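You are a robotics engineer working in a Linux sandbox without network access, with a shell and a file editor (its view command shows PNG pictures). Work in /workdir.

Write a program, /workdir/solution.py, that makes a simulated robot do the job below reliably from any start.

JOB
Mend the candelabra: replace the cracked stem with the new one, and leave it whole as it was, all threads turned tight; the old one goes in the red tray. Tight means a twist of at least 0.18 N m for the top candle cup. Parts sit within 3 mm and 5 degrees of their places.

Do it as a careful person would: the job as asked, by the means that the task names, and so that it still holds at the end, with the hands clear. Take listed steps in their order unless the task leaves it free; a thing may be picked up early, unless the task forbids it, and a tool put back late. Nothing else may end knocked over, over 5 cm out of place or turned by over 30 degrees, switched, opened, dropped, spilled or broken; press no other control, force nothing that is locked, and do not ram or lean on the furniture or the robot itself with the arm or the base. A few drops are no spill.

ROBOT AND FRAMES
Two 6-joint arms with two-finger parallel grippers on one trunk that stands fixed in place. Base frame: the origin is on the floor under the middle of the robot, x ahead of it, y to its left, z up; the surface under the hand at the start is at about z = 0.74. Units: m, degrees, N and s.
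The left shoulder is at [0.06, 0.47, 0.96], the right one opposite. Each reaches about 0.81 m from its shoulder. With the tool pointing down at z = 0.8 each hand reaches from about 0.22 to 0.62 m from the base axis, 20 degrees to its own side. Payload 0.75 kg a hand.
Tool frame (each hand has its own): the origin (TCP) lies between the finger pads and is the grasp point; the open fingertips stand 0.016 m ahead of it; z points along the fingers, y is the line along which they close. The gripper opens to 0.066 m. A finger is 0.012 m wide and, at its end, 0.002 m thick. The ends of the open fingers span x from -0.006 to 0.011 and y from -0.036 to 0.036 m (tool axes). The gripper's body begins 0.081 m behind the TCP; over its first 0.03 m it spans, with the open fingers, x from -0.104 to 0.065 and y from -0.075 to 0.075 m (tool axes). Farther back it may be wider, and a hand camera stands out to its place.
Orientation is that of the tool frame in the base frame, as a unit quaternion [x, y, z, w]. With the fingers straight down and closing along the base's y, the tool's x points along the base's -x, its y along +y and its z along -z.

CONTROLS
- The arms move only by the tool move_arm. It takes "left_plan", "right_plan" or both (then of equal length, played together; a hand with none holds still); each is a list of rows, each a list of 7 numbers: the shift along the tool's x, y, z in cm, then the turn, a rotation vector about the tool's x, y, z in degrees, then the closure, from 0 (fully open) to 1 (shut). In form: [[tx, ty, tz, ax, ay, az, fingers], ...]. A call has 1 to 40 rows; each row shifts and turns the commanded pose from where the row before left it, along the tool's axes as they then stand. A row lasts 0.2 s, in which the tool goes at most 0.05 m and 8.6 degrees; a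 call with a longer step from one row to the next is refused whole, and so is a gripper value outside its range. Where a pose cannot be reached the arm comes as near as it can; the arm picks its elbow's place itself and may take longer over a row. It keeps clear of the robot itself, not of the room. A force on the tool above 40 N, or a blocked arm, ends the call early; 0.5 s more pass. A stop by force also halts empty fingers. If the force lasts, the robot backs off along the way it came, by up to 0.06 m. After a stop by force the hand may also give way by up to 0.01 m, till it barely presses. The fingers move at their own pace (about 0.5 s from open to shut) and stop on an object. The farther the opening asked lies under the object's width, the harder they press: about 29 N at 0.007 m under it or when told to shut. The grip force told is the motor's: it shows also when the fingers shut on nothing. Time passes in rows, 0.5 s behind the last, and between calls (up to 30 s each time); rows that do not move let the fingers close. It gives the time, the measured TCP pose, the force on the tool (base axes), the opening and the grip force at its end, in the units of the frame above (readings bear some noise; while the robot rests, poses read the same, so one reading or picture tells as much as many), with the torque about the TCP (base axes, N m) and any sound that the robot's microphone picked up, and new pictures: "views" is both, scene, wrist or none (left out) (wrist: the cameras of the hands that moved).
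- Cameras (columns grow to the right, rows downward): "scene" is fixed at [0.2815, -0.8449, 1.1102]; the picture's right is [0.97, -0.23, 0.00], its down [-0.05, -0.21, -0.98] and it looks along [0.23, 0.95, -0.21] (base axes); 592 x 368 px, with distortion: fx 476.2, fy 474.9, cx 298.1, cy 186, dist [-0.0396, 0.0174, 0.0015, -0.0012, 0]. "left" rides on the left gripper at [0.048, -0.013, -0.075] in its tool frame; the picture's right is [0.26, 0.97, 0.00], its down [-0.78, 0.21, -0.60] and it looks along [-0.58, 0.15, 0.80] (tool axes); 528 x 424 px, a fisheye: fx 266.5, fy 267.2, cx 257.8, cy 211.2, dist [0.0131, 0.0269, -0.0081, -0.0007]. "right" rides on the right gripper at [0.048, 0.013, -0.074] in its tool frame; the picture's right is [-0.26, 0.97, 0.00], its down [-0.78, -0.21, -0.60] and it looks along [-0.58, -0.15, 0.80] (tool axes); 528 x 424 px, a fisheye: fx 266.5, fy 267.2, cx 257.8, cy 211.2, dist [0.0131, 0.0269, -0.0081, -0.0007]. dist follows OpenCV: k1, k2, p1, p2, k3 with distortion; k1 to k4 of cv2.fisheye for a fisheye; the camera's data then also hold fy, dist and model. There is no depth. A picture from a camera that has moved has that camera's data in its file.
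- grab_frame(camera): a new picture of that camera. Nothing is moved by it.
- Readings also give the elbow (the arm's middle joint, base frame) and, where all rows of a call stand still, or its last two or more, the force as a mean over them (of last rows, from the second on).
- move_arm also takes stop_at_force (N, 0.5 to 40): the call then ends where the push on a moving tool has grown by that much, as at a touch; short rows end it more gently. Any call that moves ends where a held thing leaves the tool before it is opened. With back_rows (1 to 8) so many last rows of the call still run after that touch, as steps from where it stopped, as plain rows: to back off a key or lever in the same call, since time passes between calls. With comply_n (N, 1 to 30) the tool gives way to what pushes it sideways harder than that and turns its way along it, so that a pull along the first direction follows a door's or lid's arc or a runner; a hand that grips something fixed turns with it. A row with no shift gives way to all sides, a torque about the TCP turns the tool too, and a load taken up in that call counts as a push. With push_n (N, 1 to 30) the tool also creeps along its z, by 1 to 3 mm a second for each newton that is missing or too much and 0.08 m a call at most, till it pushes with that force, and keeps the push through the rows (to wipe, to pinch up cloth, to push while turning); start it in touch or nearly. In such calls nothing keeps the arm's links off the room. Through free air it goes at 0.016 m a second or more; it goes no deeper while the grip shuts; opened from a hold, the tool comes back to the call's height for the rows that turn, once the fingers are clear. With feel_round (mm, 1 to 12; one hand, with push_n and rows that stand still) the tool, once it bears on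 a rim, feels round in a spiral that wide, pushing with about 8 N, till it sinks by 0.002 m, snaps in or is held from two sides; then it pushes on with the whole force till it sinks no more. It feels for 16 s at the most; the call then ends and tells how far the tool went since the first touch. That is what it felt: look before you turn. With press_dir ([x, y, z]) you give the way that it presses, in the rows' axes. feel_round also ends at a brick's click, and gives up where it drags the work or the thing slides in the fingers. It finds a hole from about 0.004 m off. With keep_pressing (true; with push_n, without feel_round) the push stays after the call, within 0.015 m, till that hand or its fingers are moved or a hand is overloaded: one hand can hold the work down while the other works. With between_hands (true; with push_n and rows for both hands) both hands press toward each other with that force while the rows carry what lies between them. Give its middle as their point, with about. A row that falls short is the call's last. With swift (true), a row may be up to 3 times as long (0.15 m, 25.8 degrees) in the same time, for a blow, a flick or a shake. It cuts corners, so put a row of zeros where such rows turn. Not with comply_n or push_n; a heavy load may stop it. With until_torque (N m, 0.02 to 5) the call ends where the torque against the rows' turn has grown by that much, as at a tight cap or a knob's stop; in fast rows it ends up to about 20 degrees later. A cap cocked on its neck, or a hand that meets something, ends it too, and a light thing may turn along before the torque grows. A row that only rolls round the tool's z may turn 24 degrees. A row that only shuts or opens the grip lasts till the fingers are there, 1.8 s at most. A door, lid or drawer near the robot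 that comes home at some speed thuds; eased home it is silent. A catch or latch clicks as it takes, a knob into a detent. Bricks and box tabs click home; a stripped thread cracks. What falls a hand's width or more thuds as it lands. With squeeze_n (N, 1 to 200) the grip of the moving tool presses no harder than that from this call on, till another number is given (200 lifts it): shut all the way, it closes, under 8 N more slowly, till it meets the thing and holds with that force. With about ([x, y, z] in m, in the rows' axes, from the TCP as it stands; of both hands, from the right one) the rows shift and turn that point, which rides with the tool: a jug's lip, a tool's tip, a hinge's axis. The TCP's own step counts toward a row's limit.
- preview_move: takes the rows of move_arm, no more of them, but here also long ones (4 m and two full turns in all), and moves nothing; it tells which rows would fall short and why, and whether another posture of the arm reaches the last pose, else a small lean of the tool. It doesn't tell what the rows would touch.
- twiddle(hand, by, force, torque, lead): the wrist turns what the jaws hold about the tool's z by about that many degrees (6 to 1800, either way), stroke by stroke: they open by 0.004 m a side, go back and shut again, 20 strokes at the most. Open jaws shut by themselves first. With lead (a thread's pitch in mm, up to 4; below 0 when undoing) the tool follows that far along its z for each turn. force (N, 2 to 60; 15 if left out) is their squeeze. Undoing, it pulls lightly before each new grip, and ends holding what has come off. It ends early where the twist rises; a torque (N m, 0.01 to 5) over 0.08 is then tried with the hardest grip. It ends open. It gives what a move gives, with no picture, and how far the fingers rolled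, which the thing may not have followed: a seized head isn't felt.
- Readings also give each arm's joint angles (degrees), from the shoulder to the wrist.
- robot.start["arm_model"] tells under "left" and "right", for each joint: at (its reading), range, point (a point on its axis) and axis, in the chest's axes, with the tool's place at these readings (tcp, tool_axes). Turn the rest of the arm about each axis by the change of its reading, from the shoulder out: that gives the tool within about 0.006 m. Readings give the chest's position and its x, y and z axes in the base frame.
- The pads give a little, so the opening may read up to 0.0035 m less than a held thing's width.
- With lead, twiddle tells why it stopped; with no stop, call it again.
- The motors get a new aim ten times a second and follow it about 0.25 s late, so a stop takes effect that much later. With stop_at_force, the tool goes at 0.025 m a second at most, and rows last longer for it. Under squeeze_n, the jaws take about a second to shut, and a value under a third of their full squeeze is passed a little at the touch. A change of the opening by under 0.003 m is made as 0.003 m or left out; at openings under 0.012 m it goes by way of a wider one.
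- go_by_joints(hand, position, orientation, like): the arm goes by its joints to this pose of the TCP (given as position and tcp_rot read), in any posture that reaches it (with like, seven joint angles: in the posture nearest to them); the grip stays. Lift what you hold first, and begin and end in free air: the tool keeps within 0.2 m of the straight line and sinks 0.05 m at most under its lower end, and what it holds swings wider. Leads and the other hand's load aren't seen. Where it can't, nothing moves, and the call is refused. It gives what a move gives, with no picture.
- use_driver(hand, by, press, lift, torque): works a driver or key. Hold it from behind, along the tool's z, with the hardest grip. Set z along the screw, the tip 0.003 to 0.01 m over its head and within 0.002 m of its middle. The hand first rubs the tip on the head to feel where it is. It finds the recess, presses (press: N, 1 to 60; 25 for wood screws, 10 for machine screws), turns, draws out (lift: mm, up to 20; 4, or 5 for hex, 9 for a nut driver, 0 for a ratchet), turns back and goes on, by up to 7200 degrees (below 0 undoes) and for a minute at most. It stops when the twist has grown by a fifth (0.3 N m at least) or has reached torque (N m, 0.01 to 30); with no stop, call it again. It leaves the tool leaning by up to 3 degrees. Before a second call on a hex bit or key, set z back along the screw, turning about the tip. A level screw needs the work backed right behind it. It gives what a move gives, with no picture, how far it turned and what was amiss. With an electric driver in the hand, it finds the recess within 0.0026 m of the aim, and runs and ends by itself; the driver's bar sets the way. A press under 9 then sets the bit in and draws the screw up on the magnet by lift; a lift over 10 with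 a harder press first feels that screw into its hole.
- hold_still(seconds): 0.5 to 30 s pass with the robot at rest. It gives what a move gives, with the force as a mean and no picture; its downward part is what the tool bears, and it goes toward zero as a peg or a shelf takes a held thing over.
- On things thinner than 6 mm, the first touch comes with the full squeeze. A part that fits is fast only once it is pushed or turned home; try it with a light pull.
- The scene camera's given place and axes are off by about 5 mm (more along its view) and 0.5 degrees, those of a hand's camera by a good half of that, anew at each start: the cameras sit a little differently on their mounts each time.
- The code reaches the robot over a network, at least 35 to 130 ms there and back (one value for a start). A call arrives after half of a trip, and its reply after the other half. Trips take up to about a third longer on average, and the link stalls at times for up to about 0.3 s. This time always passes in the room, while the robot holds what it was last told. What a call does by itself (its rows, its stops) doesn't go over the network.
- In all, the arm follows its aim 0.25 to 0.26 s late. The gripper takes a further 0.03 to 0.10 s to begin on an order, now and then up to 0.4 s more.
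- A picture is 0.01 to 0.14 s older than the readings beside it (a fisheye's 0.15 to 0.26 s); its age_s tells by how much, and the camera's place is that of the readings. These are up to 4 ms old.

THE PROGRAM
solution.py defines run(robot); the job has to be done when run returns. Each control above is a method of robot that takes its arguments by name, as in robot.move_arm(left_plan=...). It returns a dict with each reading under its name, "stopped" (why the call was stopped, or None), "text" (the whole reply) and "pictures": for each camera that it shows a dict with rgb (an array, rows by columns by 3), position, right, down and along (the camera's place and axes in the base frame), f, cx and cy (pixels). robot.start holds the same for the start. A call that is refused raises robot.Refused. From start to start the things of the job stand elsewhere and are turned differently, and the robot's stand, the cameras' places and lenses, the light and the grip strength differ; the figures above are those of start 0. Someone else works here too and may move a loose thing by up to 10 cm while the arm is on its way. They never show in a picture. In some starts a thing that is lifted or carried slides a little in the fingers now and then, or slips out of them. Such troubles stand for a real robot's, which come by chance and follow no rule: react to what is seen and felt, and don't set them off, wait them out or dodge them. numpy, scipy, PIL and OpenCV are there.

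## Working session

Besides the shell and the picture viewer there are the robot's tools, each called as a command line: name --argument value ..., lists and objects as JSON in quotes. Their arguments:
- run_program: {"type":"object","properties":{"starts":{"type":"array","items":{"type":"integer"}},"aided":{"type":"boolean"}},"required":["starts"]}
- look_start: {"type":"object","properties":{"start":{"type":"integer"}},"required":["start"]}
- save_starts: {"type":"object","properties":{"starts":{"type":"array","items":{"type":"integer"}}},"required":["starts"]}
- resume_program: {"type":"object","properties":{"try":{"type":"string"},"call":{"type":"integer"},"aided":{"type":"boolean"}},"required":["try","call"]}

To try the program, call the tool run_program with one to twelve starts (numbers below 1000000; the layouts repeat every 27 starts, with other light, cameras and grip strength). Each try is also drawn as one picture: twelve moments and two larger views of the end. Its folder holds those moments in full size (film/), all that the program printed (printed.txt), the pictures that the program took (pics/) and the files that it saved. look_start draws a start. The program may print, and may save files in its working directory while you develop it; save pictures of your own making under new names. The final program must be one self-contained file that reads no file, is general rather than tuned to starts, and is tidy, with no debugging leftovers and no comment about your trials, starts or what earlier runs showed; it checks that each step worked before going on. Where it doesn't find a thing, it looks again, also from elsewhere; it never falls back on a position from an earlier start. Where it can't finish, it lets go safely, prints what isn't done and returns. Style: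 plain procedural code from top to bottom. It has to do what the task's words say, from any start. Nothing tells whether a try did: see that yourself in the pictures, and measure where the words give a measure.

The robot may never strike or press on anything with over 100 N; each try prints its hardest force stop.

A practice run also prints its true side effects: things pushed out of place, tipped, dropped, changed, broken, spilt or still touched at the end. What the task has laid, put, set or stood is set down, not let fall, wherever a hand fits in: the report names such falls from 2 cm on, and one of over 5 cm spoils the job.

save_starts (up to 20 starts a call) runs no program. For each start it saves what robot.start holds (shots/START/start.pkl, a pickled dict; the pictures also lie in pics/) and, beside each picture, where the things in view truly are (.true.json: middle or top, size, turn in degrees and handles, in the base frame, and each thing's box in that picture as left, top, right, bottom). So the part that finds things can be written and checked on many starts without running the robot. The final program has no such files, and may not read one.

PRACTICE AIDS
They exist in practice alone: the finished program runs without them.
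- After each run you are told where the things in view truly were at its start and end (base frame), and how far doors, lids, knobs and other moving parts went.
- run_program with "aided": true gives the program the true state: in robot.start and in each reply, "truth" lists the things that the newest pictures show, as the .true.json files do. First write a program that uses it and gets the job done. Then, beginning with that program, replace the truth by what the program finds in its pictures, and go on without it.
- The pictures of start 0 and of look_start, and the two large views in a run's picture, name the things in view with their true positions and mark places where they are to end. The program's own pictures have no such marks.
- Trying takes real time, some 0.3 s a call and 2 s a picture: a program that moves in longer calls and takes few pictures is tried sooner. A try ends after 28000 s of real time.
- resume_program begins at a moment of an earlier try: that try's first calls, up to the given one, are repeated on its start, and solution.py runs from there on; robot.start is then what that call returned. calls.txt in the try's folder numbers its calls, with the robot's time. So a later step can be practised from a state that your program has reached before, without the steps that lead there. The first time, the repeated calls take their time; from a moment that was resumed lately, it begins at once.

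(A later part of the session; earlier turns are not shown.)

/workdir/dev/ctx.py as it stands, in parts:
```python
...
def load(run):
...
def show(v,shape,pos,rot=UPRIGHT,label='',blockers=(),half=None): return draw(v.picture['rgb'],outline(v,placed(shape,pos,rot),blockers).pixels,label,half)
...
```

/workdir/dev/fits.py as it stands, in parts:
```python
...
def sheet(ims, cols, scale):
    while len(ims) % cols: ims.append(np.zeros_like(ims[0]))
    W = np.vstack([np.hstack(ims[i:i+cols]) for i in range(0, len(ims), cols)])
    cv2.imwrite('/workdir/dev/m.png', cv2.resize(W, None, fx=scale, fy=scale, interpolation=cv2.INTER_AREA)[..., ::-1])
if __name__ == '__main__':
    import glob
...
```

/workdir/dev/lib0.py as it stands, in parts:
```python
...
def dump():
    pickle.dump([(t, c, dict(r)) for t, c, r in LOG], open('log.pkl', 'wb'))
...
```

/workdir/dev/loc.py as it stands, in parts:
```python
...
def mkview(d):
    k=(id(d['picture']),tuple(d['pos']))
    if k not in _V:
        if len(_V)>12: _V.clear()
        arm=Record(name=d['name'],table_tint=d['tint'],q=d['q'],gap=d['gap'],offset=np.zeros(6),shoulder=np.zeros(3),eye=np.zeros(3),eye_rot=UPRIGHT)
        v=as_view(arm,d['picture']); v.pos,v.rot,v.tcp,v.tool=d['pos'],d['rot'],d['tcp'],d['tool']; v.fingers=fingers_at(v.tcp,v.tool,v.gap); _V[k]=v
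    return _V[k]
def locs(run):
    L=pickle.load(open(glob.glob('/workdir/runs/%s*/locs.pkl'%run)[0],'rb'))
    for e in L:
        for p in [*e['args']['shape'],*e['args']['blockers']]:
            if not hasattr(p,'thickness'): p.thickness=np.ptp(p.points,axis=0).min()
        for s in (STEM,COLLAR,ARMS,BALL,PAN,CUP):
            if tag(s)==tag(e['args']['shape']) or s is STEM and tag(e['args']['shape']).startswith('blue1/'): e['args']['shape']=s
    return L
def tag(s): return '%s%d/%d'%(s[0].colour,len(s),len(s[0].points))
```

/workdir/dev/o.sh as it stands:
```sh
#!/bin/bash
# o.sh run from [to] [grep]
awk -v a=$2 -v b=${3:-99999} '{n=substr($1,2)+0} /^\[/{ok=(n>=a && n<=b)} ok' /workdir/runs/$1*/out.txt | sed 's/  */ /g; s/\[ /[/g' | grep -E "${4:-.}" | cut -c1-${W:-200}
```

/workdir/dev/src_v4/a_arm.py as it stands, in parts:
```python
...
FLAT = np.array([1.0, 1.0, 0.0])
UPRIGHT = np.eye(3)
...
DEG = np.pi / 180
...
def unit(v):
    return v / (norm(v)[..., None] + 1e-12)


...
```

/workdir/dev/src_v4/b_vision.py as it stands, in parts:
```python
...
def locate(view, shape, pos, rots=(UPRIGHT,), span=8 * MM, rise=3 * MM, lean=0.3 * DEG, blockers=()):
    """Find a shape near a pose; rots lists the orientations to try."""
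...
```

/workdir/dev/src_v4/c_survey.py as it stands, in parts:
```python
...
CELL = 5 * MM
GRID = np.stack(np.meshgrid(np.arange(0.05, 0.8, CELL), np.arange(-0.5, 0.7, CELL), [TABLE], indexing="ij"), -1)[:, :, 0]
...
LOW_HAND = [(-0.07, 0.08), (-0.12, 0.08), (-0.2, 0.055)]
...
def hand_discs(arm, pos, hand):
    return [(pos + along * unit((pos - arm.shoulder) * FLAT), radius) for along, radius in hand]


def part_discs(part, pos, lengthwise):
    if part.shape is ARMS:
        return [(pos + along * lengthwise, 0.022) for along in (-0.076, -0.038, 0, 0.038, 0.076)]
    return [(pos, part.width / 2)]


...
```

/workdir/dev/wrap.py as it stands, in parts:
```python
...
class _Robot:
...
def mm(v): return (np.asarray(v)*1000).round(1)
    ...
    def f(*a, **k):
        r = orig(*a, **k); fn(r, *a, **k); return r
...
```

```bash
cd /workdir && cat dev/harvest.py dev/loc.py; (for s in 66 67; do python3 dev/harvest.py 030_start$s; done >/dev/null 2>&1 &  for s in 83 77; do python3 dev/harvest.py 030_start$s; done > /dev/null 2>&1; wait); ls -la runs/*/locs.pkl
```

```text
# harvest.py RUN: replays a run with its own solution.py and stores the arguments and result of each locate call in RUN/locs.pkl
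import sys, glob, pickle, copy, io, contextlib, inspect
d=glob.glob('/workdir/runs/%s*'%sys.argv[1])[0]; G={'__name__':'sol'}
exec(compile(open(d+'/solution.py').read(),'sol','exec'),G)
orig=G['locate']; out=[]; sig=inspect.signature(orig)
def locate(*a,**k):
    r=orig(*a,**k); b=sig.bind(*a,**k); b.apply_defaults(); A=dict(b.arguments); v=A.pop('view')
    names=[f.function for f in inspect.stack(0)[1:7] if f.function not in ('f','<listcomp>')]
    out.append(dict(call=G['_R'].n,by=names[:3],args=A,fit=r,view=dict(picture=v.picture,pos=v.pos,rot=v.rot,tcp=v.tcp,tool=v.tool,gap=v.gap,q=v.q,name=v.arm.name,tint=v.arm.table_tint)))
    return r
G['locate']=locate
s=io.StringIO()
with contextlib.redirect_stdout(s): G['run'](None,(d.split('/')[-1],10**6))
print(d,len(out),G['_R'].n,len(G['_R'].old),s.getvalue()[-100:])
pickle.dump(out,open(d+'/locs.pkl','wb'))
exec(open('/workdir/dev/ctx.py').read())
OUT=3; OUTW=1
_V={}
def mkview(d):
    k=(id(d['picture']),tuple(d['pos']))
    if k not in _V:
        if len(_V)>12: _V.clear()
        arm=Record(name=d['name'],table_tint=d['tint'],q=d['q'],gap=d['gap'],offset=np.zeros(6),shoulder=np.zeros(3),eye=np.zeros(3),eye_rot=UPRIGHT)
        v=as_view(arm,d['picture']); v.pos,v.rot,v.tcp,v.tool=d['pos'],d['rot'],d['tcp'],d['tool']; v.fingers=fingers_at(v.tcp,v.tool,v.gap); _V[k]=v
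    return _V[k]
def locs(run):
    L=pickle.load(open(glob.glob('/workdir/runs/%s*/locs.pkl'%run)[0],'rb'))
    for e in L:
        for p in [*e['args']['shape'],*e['args']['blockers']]:
            if not hasattr(p,'thickness'): p.thickness=np.ptp(p.points,axis=0).min()
        for s in (STEM,COLLAR,ARMS,BALL,PAN,CUP):
            if tag(s)==tag(e['args']['shape']) or s is STEM and tag(e['args']['shape']).startswith('blue1/'): e['args']['shape']=s
    return L
def tag(s): return '%s%d/%d'%(s[0].colour,len(s),len(s[0].points))
-rw-r--r-- 1 agent agent  28950748 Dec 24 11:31 runs/016_start29/locs.pkl
-rw-r--r-- 1 agent agent   8338814 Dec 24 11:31 runs/017_start29/locs.pkl
-rw-r--r-- 1 agent agent  19743364 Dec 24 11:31 runs/018_start29/locs.pkl
-rw-r--r-- 1 agent agent  14936867 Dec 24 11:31 runs/019_start29/locs.pkl
-rw-r--r-- 1 agent agent 102778063 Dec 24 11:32 runs/023_start71/locs.pkl
-rw-r--r-- 1 agent agent 121200488 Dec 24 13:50 runs/030_start66/locs.pkl
-rw-r--r-- 1 agent agent  51612305 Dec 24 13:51 runs/030_start67/locs.pkl
-rw-r--r-- 1 agent agent  75517479 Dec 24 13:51 runs/030_start77/locs.pkl
-rw-r--r-- 1 agent agent 135776267 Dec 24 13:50 runs/030_start83/locs.pkl
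```

```bash
cd /workdir && cat > dev/t17.py <<'E'
exec(open('/workdir/dev/loc.py').read())
res={}; low=[]
for s in (66,67,77,83):
    seen=set()
    for e in locs('030_start%d'%s):
        A=e['args']
        if e['by'][0]=='check_hold' and e['call'] not in seen:
            seen.add(e['call']); v=mkview(e['view']); f=locate(v,**dict(A,lean=0.05*DEG)); g=e['fit']
            d=(f.pos-A['pos'])@v.tool
            res.setdefault(tag(A['shape']),[]).append('%.2f/%.2f>%.2f/%.2f(%.1f %.1f)'%(g.score,g.support,f.score,f.support,*mm(d)[[0,2]]))
        elif e['by'][0] in('sight','rod_tip','watched_offset','discard') and e['fit'].score<0.6: low.append('%d:%d %s %s %.2f'%(s,e['call'],e['by'][0],tag(A['shape']),e['fit'].score))
for k,v in res.items(): print(k,' '.join(v))
print('; '.join(low))
E
python3 dev/t17.py
```

```text
brass3/108 0.68/0.77>0.67/0.75(-0.0 -0.7) 0.72/0.75>0.65/0.63(0.8 -0.3) 0.70/0.75>0.68/0.73(0.1 0.0) 0.70/0.75>0.70/0.74(-0.0 0.1) 0.72/0.73>0.68/0.66(0.4 -0.3) 0.72/0.79>0.66/0.69(0.2 0.2) 0.67/0.78>0.54/0.55(1.6 -3.9) 0.65/0.79>0.54/0.60(0.1 -0.2) 0.58/0.55>0.56/0.52(1.3 -3.0) 0.63/0.69>0.63/0.69(0.6 0.1)
brass1/48 0.92/0.94>0.90/0.90(-1.1 -0.1) 0.88/0.91>0.89/0.92(-0.3 0.2) 0.92/0.97>0.90/0.93(0.3 1.9) 0.92/0.94>0.88/0.86(-0.7 0.3) 0.93/0.95>0.90/0.89(-1.4 1.6) 0.83/0.87>0.79/0.80(-0.7 1.0)
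white1/252 0.79/0.92>0.77/0.89(-0.3 0.2) 0.71/0.75>0.68/0.72(0.2 -0.1) 0.71/0.84>0.72/0.85(-0.7 0.7) 0.75/0.80>0.77/0.83(0.1 0.3) 0.80/0.90>0.79/0.88(0.0 0.8) 0.78/0.90>0.78/0.89(-0.3 -0.2)
brass17/144 0.81/0.83>0.84/0.89(-0.1 0.5) 0.79/0.85>0.79/0.86(0.4 -0.1) 0.79/0.84>0.79/0.84(-0.5 0.3) 0.82/0.90>0.82/0.89(-0.1 0.2) 0.85/0.91>0.82/0.85(-0.6 1.4) 0.79/0.86>0.80/0.87(-0.5 0.5)
brass1/144 0.82/0.88>0.77/0.79(-0.9 1.1) 0.80/0.88>0.79/0.86(-0.8 0.7) 0.85/0.87>0.86/0.89(-0.8 1.6) 0.85/0.86>0.84/0.85(-1.4 1.2) 0.84/0.89>0.80/0.81(-1.7 0.6) 0.82/0.88>0.79/0.80(-0.9 0.1)
blue1/288 0.66/0.88>0.67/0.86(-0.0 -0.1) 0.64/0.60>0.66/0.63(1.9 -1.6) 0.71/0.93>0.70/0.89(0.1 -0.2) 0.69/0.90>0.67/0.87(-0.2 -0.3) 0.63/0.77>0.61/0.74(0.2 -0.2) 0.69/0.72>0.70/0.76(1.0 -1.0) 0.66/0.85>0.66/0.84(-0.5 -0.4) 0.78/0.92>0.77/0.89(1.4 -1.0) 0.32/0.36>0.31/0.34(2.7 4.9) 0.65/0.84>0.65/0.84(-0.7 0.4) 0.79/0.88>0.79/0.87(0.3 -0.5) 0.70/0.89>0.70/0.87(-0.6 -0.0) 0.78/0.94>0.78/0.95(0.1 -0.1)
66:240 sight blue1/288 0.57; 66:308 sight blue1/288 0.59; 66:520 watched_offset brass3/108 0.59; 67:27 sight brass3/108 0.56; 67:75 sight brass3/108 0.59; 67:227 sight blue1/288 0.58; 77:126 sight brass1/48 0.57; 83:112 sight brass1/48 0.58; 83:373 sight blue1/288 0.45
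```

```bash
cd /workdir && cat > dev/t18.py <<'E'
exec(open('/workdir/dev/loc.py').read())
ims=[]
for s in (66,67,77,83):
    seen=set()
    for e in locs('030_start%d'%s):
        A=e['args']
        if e['by'][0]=='check_hold' and e['call'] not in seen:
            seen.add(e['call']); v=mkview(e['view']); f=locate(v,**dict(A,lean=0.05*DEG))
            if f.score<0.57 or (s,e['call']) in((66,479),): ims.append(show(v,A['shape'],A['pos'],A['rot'],'%d %d'%(s,e['call'])))
        if (s,e['call'])==(83,373): ims.append(show(mkview(e['view']),A['shape'],A['pos'],UPRIGHT,'%d %d'%(s,e['call'])))
sheet(ims,3,0.8)
E
python3 dev/t18.py
```

```text
Traceback (most recent call last):
  File "/workdir/dev/t18.py", line 9, in <module>
    if f.score<0.57 or (s,e['call']) in((66,479),): ims.append(show(v,A['shape'],A['pos'],A['rot'],'%d %d'%(s,e['call'])))
                                                                                          ~^^^^^^^
KeyError: 'rot'
```

View /workdir/dev/m.png

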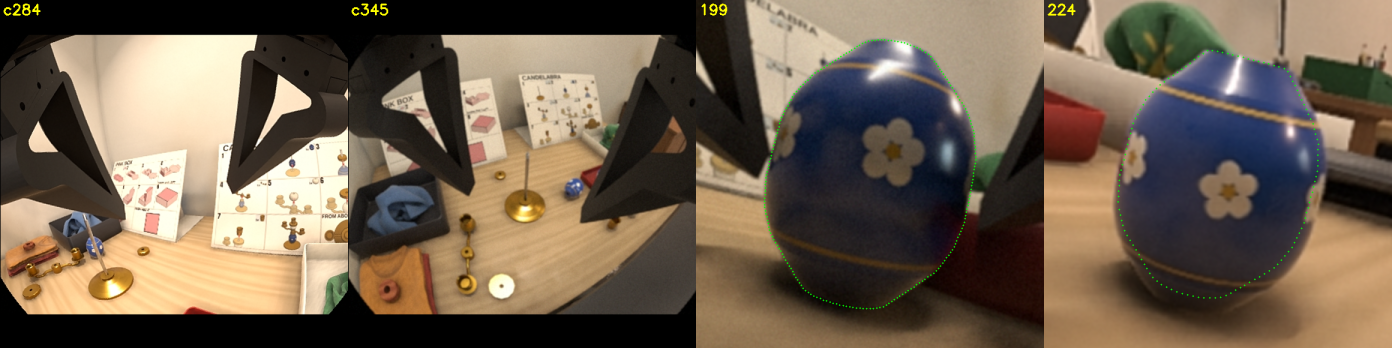

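```bash
cd /workdir && sed -i "s/A\['rot'\]/A['rots'][0]/" dev/t18.py && python3 dev/t18.py
```

```text
(no output)
```

View /workdir/dev/m.png

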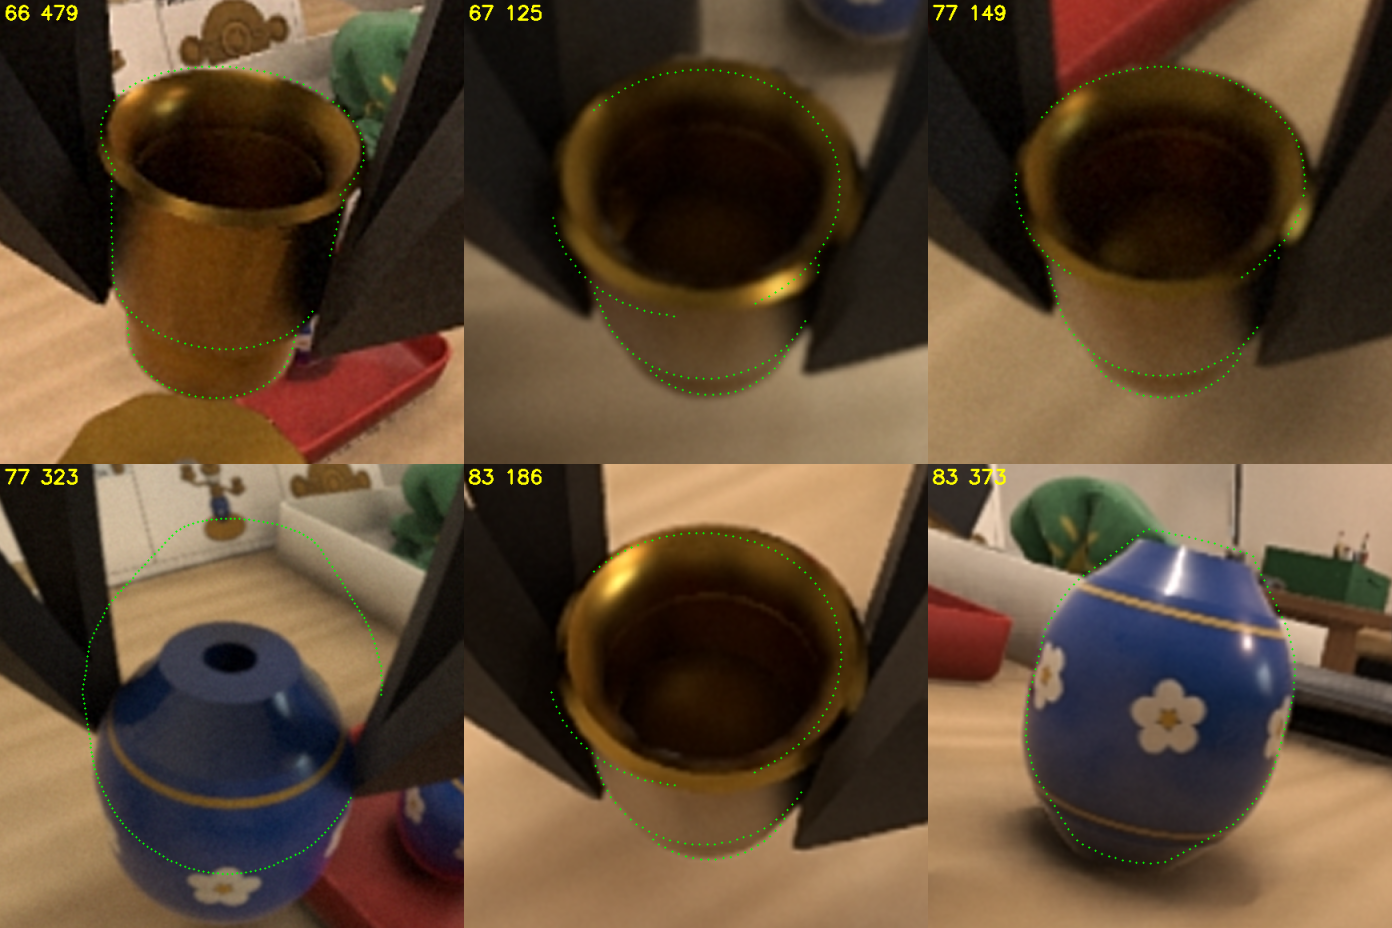

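```bash
cd /workdir && dev/o.sh 030_start77 315 327 'mv|gap|HOLD|TRUTH' | cut -c1-140; dev/o.sh 030_start77 0 999 'HOLD' | paste - - -; python3 - <<'E'
import pickle,glob
for d in sorted(glob.glob('runs/01[4-9]*')+glob.glob('runs/02[4-8]*')+glob.glob('runs/030*')):
    try: L=pickle.load(open(d+'/log.pkl','rb'))
    except Exception: continue
    out=[]
    for h in ('left','right'):
        prev=None
        for i,(n,k,r) in enumerate(L):
            if h+'_plan' not in k: continue
            c=k[h+'_plan'][-1][-1]; g=r[h+'_finger_gap']
            if prev and prev[0]==1 and c==1 and abs(g-prev[1])>0.0005 and r[h+'_gripper_force']>15 and not 0.026<g<0.031: out.append((i,round(prev[1]*1000,1),round(g*1000,1),prev[2],r[h+'_position'][2]))
            prev=(c,g,r[h+'_position'][2])
    print(d,out)
E
```

```text
[315 567s] mv l 1 [519.7 319.8 775.3] err [-0.1 -3.3 -1.4] q [-4. 28. 1.] F [2.6 -1. -0.7] gap 66.0
[316 568s] mv l 1 [517.5 320.6 775.1] err [-2.3 -2.6 -1.6] q [-5. 28. 1.] F [-0.6 -0.4 1.1] gap 66.0
[317 570s] mv l 1 [517.4 320.8 775.1] err [-2.4 -2.6 -1.6] q [-5. 28. 1.] F [-1.9 0.4 -0.2] gap 66.0
[318 571s] gap l 0 -> 50.3 [518.4 323.6 775.3]
[319 574s] mv l 6 [518.3 325.7 805.7] err [0.2 2.3 -1.8] q [-4. 32. 0.] F [1.7 -1.4 -1.8] gap 49.3
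[320 576s] mv l 6 [515.5 329.2 1000.1] err [-2.8 3.4 0.1] q [-4. 64. 1.] F [-2.1 0.1 -1.2] gap 49.3
[321 579s] mv l 10 [456.8 -10. 997.7] err [1.5 0.3 -2.3] q [-3. 74. 0.] F [1.3 -2.3 0.6] gap 49.3
[322 581s] mv l 8 [456.7 -9.2 846.3] err [1.4 1.1 -1.2] q [-4. 62. 1.] F [-0.1 1.1 -1.1] gap 49.3
[323 581s] TRUTH new 454 -9 822 y-156 t1
[323 581s] HOLD [11.6 -0. 35.6] pitch 72.6 side -0.3
[324 594s] mv l 4 [460.8 -11.2 796.4] err [5.6 -0.8 8.9] q [-3. 54. 0.] F [-2.8 4. 2.3] gap 49.3
[325 596s] mv l 8 [464.3 -15.2 796.6] err [9. -4.8 21.1] q [-4. 53. 1.] F [-3.6 4.5 10.1] gap 49.3
[326 597s] gap l 67.0 -> 66.0 [461.3 -12.5 785.6]
[327 599s] mv l 4 [452.4 0.4 823.8] err [0.4 2. -4.4] q [-4. 57. 1.] F [0.3 -0.3 -0.7] gap 66.0
[149 255s] HOLD [1.4 0.1 24.3] pitch 91.3 side -1.0	[170 290s] HOLD [4.3 -0.3 17.6] pitch 71.4 side 0.3	[191 328s] HOLD [9. -0.2 21.7] pitch 73.7 side 0.6
[218 391s] HOLD [7.2 -0.1 21.8] pitch 73.6 side 0.3	[239 430s] HOLD [4.8 0.1 19.9] pitch 71.9 side 0.4	[258 470s] HOLD [33.7 -0.1 18.1] pitch 24.5 side 0.5
[278 512s] HOLD [27.6 0. 27.8] pitch 45.4 side -0.0	[323 581s] HOLD [11.6 -0. 35.6] pitch 72.6 side -0.3	
runs/014_start29 []
runs/015_start29 [(43, 26.9, 25.8, 0.941, 0.9372), (44, 25.8, 24.4, 0.9372, 0.9337)]
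runs/016_start29 []
runs/017_start29 []
runs/018_start29 [(159, 53.5, 0.0, 0.7636, 0.8721)]
runs/019_start29 []
runs/024_start98 []Traceback (most recent call last):
  File "<stdin>", line 10, in <module>
KeyError: 'left_finger_gap'
```

```bash
cd /workdir && for s in 66 67 77 83; do dev/o.sh 030_start$s 0 999 'margin|PLAN' | sed -E 's/\[[0-9]+ [0-9]+s\] margin//' | tr '\n' ' ' | sed 's/PLAN/\n PLAN/g' | cut -c1-330; echo; done; cat dev/t2.py; cat > dev/replay.py <<'E'
# replay(run, upto, hook): replays a run with its own solution.py; returns its globals and the job
import sys, glob, pickle, io, contextlib
def replay(run, upto=10**6, patch=None):
    d=glob.glob('/workdir/runs/%s*'%run)[0]; G={'__name__':'sol'}
    exec(compile(open(d+'/solution.py').read(),'sol','exec'),G)
    jobs=[]; nj=G['new_job']
    def new_job(r): jobs.append(nj(r)); return jobs[-1]
    G['new_job']=new_job
    if patch: patch(G)
    with contextlib.redirect_stdout(io.StringIO()): G['run'](None,(d.split('/')[-1],upto))
    job=jobs[0]; job.left.robot=job.right.robot=None
    return G,job
if __name__=='__main__':
    G,job=replay(sys.argv[1],int(sys.argv[2])); pickle.dump(job,open('/workdir/dev/job_%s_%s.pkl'%tuple(sys.argv[1:3]),'wb'))
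E
python3 dev/replay.py 030_start67 9999 & python3 dev/replay.py 030_start77 9999; wait
```

```text
 0  60  63  55  54  54 [25 46s] 
 PLAN foot [364.4 79.8] relay [310. -120.] [('new ', 0, [514, 338]), ('coll', 0, [395, 240]), ('arm ', 0, [505, 115]), ('ball', 0, [545, 200]), ('drip', 0, [370, 360]), ('cand', 0, [320, 290])  0 [277 501s] 
 PLAN foot [364.8 79.4] relay [310. -120.] [('new ', 0, [514, 338]), ('coll', 0, [397, 239]), ('arm ', 0, [507, 113]), ('ball', 0, [549, 196]), ('drip', 0, [377, 364]), ('cand', 0, [321, 294 [558 985s] 
 PLAN foot [364.9 78.2] relay [310. -120.] [('new ', 0, [310, -120]), ('coll', 0, [397, 239]), ('arm ', 0, [507, 113]), ('ball', 0, [549, 196]), ('drip', 0, [377, 364]), ('cand', 0, [325, 30 

 -1  36  25  24  14  8 [25 45s] 
 PLAN foot [374.9 -8.6] relay [365. 170.] [('new ', 0, [485, 281]), ('coll', 0, [565, 140]), ('arm ', 0, [505, 70]), ('ball', 0, [280, -105]), ('drip', 0, [615, 190]), ('cand', 0, [355, 345])] 

 14  32  20  15  11  4 [25 47s] 
 PLAN foot [465.9 173.1] relay [395. 15.] [('new ', 0, [525, 323]), ('coll', 0, [485, 30]), ('arm ', 0, [345, 385]), ('ball', 0, [280, -110]), ('drip', 0, [270, -5]), ('cand', 0, [285, 315])]  5  16  19  15  15  5 [110 191s] 
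 PLAN foot [465.4 173.4] relay [410. 10.] [('new ', 0, [526, 324]), ('coll', 0, [605, 195]), ('arm ', 0, [385, 365]), ('ball', 0, [280, -105]), ('drip', 0, [285, 320]), ('cand', 0, [285, -10  -10 [304 549s] 
 PLAN foot [464.8 173.6] relay [455. -10.] [('new ', 0, [525, 322]), ('coll', 0, [608, 193]), ('arm ', 0, [387, 362]), ('ball', 0, [287, -106]), ('drip', 0, [290, 324]), ('cand', 0, [290, -1 

 14  46  55  47  44  15 [25 46s] 
 PLAN foot [443.2 38. ] relay [335. -90.] [('new ', 0, [479, 287]), ('coll', 0, [370, 255]), ('arm ', 0, [550, 140]), ('ball', 0, [350, 355]), ('drip', 0, [280, 220]), ('cand', 0, [290, 295])]  16  28  56  46  46  30 [110 182s] 
 PLAN foot [442.9 40.7] relay [335. -90.] [('new ', 0, [482, 287]), ('coll', 0, [375, 255]), ('arm ', 0, [545, 145]), ('ball', 0, [315, 320]), ('drip', 0, [385, 380]), ('cand', 0, [290, 235]  16  28  55  47  47  36 [162 257s] 
 PLAN foot [443.4 41. ] relay [335. -90.] [('new ', 0, [482, 286]), ('coll', 0, [375, 255]), ('arm ', 0, [555, 135]), ('ball', 0, [305, 310]), ('drip', 0, [375, 375]), ('cand', 0, [290, 225]  16 [346 584s] 
 PLAN foot [443.7 41.6] relay [335. -90.] [('new ', 0, [482, 287]), ('coll', 0, [373, 253]), ('arm ', 0, [556, 137]), ('ball', 0, [305, 310]), ('drip', 0, [379, 367]), ('cand', 0, [291, 226] [398 670s] 
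 PLAN foot [442.9 40.6] relay [335. -90.] [('new ', 0, [337, -93]), ('coll', 0, [372, 253]), ('arm ', 0, [556, 135]), ('ball', 0, [304, 309]), ('drip', 0, [375, 367]), ('cand', 0, [291, 226] [657 1097s] 
 PLAN foot [442.4 40.6] relay [335. -90.] [('new ', 0, [335, -90]), ('coll', 0, [372, 253]), ('arm ', 0, [556, 135]), ('ball', 0, [304, 309]), ('drip', 0, [375, 367]), ('cand', 0, [291, 226 

import pickle, glob, json
for f in ('a_arm','b_vision','c_survey'): exec(open('src/%s.py'%f).read())
ims=[]; M=[]
_bp=best_place
def best_place(job,m):
    M.append(int(min(99,1000*np.min(m,axis=0).max()))); return _bp(job,[x+0.0 for x in m]) if M[-1]>-15 else GRID.reshape(-1,3)[np.min(m,axis=0).argmax()]
for s in range(27):
    T={}
    for f in glob.glob('shots/%d/pics/*.true.json'%s):
        j=json.load(open(f)); j=j if isinstance(j,list) else j.get('things')
        for t in j: T[t['name']]=t
    job=new_job(Record(start=pickle.load(open('shots/%d/start.pkl'%s,'rb'))))
    P=lambda n,d: at_height(T[n]['centre'] if n in T else d,TABLE)
    job.foot=P('candelabra foot',None); job.new.pos=P('new stem',(.48,.28)); job.branches.rot=rot_z(T['candelabra foot']['yaw']*DEG)
    tray=P('red tray',(.5,-.12)); ring=P('cedar ring',P('tub',(.567,job.new.pos[1]+.2))+(-.232,.025,0)); dx=ring[0]-.335; br=P('brush',(.37,tray[1]-.25))
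    X,Y=GRID[...,0],GRID[...,1]
    bare=(X>.205+dx)&(X<.67+dx)&(Y<ring[1]-.095)&(Y>br[1]+.08)&~((X>.47+dx)&(Y>ring[1]-.145))&~((X>.47+dx)&(Y<br[1]+.15))&(norm(GRID-job.foot)>.06)&(norm(GRID-job.new.pos)>.02)&(abs(GRID-tray).max(-1)>.063)
    job.room,job.headroom=[cv2.distanceTransform(m.astype(np.uint8),cv2.DIST_L2,5)*CELL for m in (bare,bare|(X<.21+dx))]
    M.clear(); plan_places(job)
    print(s,(job.foot[:2]*1000).round(),int(1000*(job.foot[0]-.175*unit((job.foot-job.left.shoulder)*FLAT)[0]-.245)),(job.relay[:2]*1000).round(),M,int(1000*clearance(hand_discs(job.left,job.foot,LOW_HAND),[(job.new.pos,.026)])),min(int(1000*p.place[0]) for p in job.parts[2:]))
    im=cv2.resize(np.dstack([bare*110]*3).astype(np.uint8),None,fx=2,fy=2)
    def dr(ds,c):
        for p,r in ds: cv2.circle(im,tuple(int(v) for v in (2*(p-GRID[0,0])/CELL)[1::-1]),int(2*r/CELL),c,1)
    dr(hand_discs(job.left,job.relay,LOW_HAND)+[(job.relay,.026)],(255,100,0)); dr(hand_discs(job.left,job.foot,LOW_HAND),(255,0,255)); dr(part_discs(job.branches,job.foot,job.branches.rot[:,0]),(0,0,255))
    for p in job.parts[2:]: dr(part_discs(p,p.place,unit((p.place-job.left.shoulder)*FLAT)),(0,255,255))
    ims.append(im[::-1,::-1][30:270,70:390])
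ims.append(ims[0]*0)
cv2.imwrite('dev/m.png',cv2.resize(np.vstack([np.hstack(ims[i:i+7]) for i in range(0,28,7)]),None,fx=.65,fy=.65,interpolation=cv2.INTER_AREA))
```

```bash
cd /workdir && cat > dev/plan.py <<'E'
exec(open('/workdir/dev/ctx.py').read())
def planpic(job,label=''):
    k=4; im=cv2.resize(np.dstack([(job.room>0)*90+(job.headroom>0)*30]*3).astype(np.uint8),None,fx=k,fy=k,interpolation=cv2.INTER_NEAREST)
    def dr(ds,c):
        for p,r in ds: cv2.circle(im,tuple(int(v) for v in (k*(p-GRID[0,0])/CELL+k/2)[1::-1]),int(k*r/CELL),c,2)
    dr(hand_discs(job.left,job.relay,LOW_HAND)+[(job.relay,.026)],(0,100,255)); dr([(job.foot,.058)],(255,0,255)); dr([(job.tray.pos,.06)],(255,0,0))
    for p in job.parts:
        if not p.mounted: dr(part_discs(p,p.pos,p.rot[:,0]),(255,255,0))
        elif hasattr(p,'place') and p is not job.old: dr(part_discs(p,p.place,unit((p.place-job.left.shoulder)*FLAT)),(0,255,0))
    im=im[::-1,::-1][60:540,100:740].copy(); cv2.putText(im,label,(5,24),0,.8,(255,255,255),2); return im
def snap(run,k): return pickle.loads(pickle.load(open(glob.glob('/workdir/runs/%s*/snaps.pkl'%run)[0],'rb'))[k][1])
if __name__=='__main__':
    sheet([planpic(j,n) for s in (67,77) for j,n in ((snap('030_start%d'%s,1),str(s)),(pickle.load(open('dev/job_030_start%d_9999.pkl'%s,'rb')),'end'))],2,.8)
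E
python3 dev/plan.py
```

```text
(no output)
```

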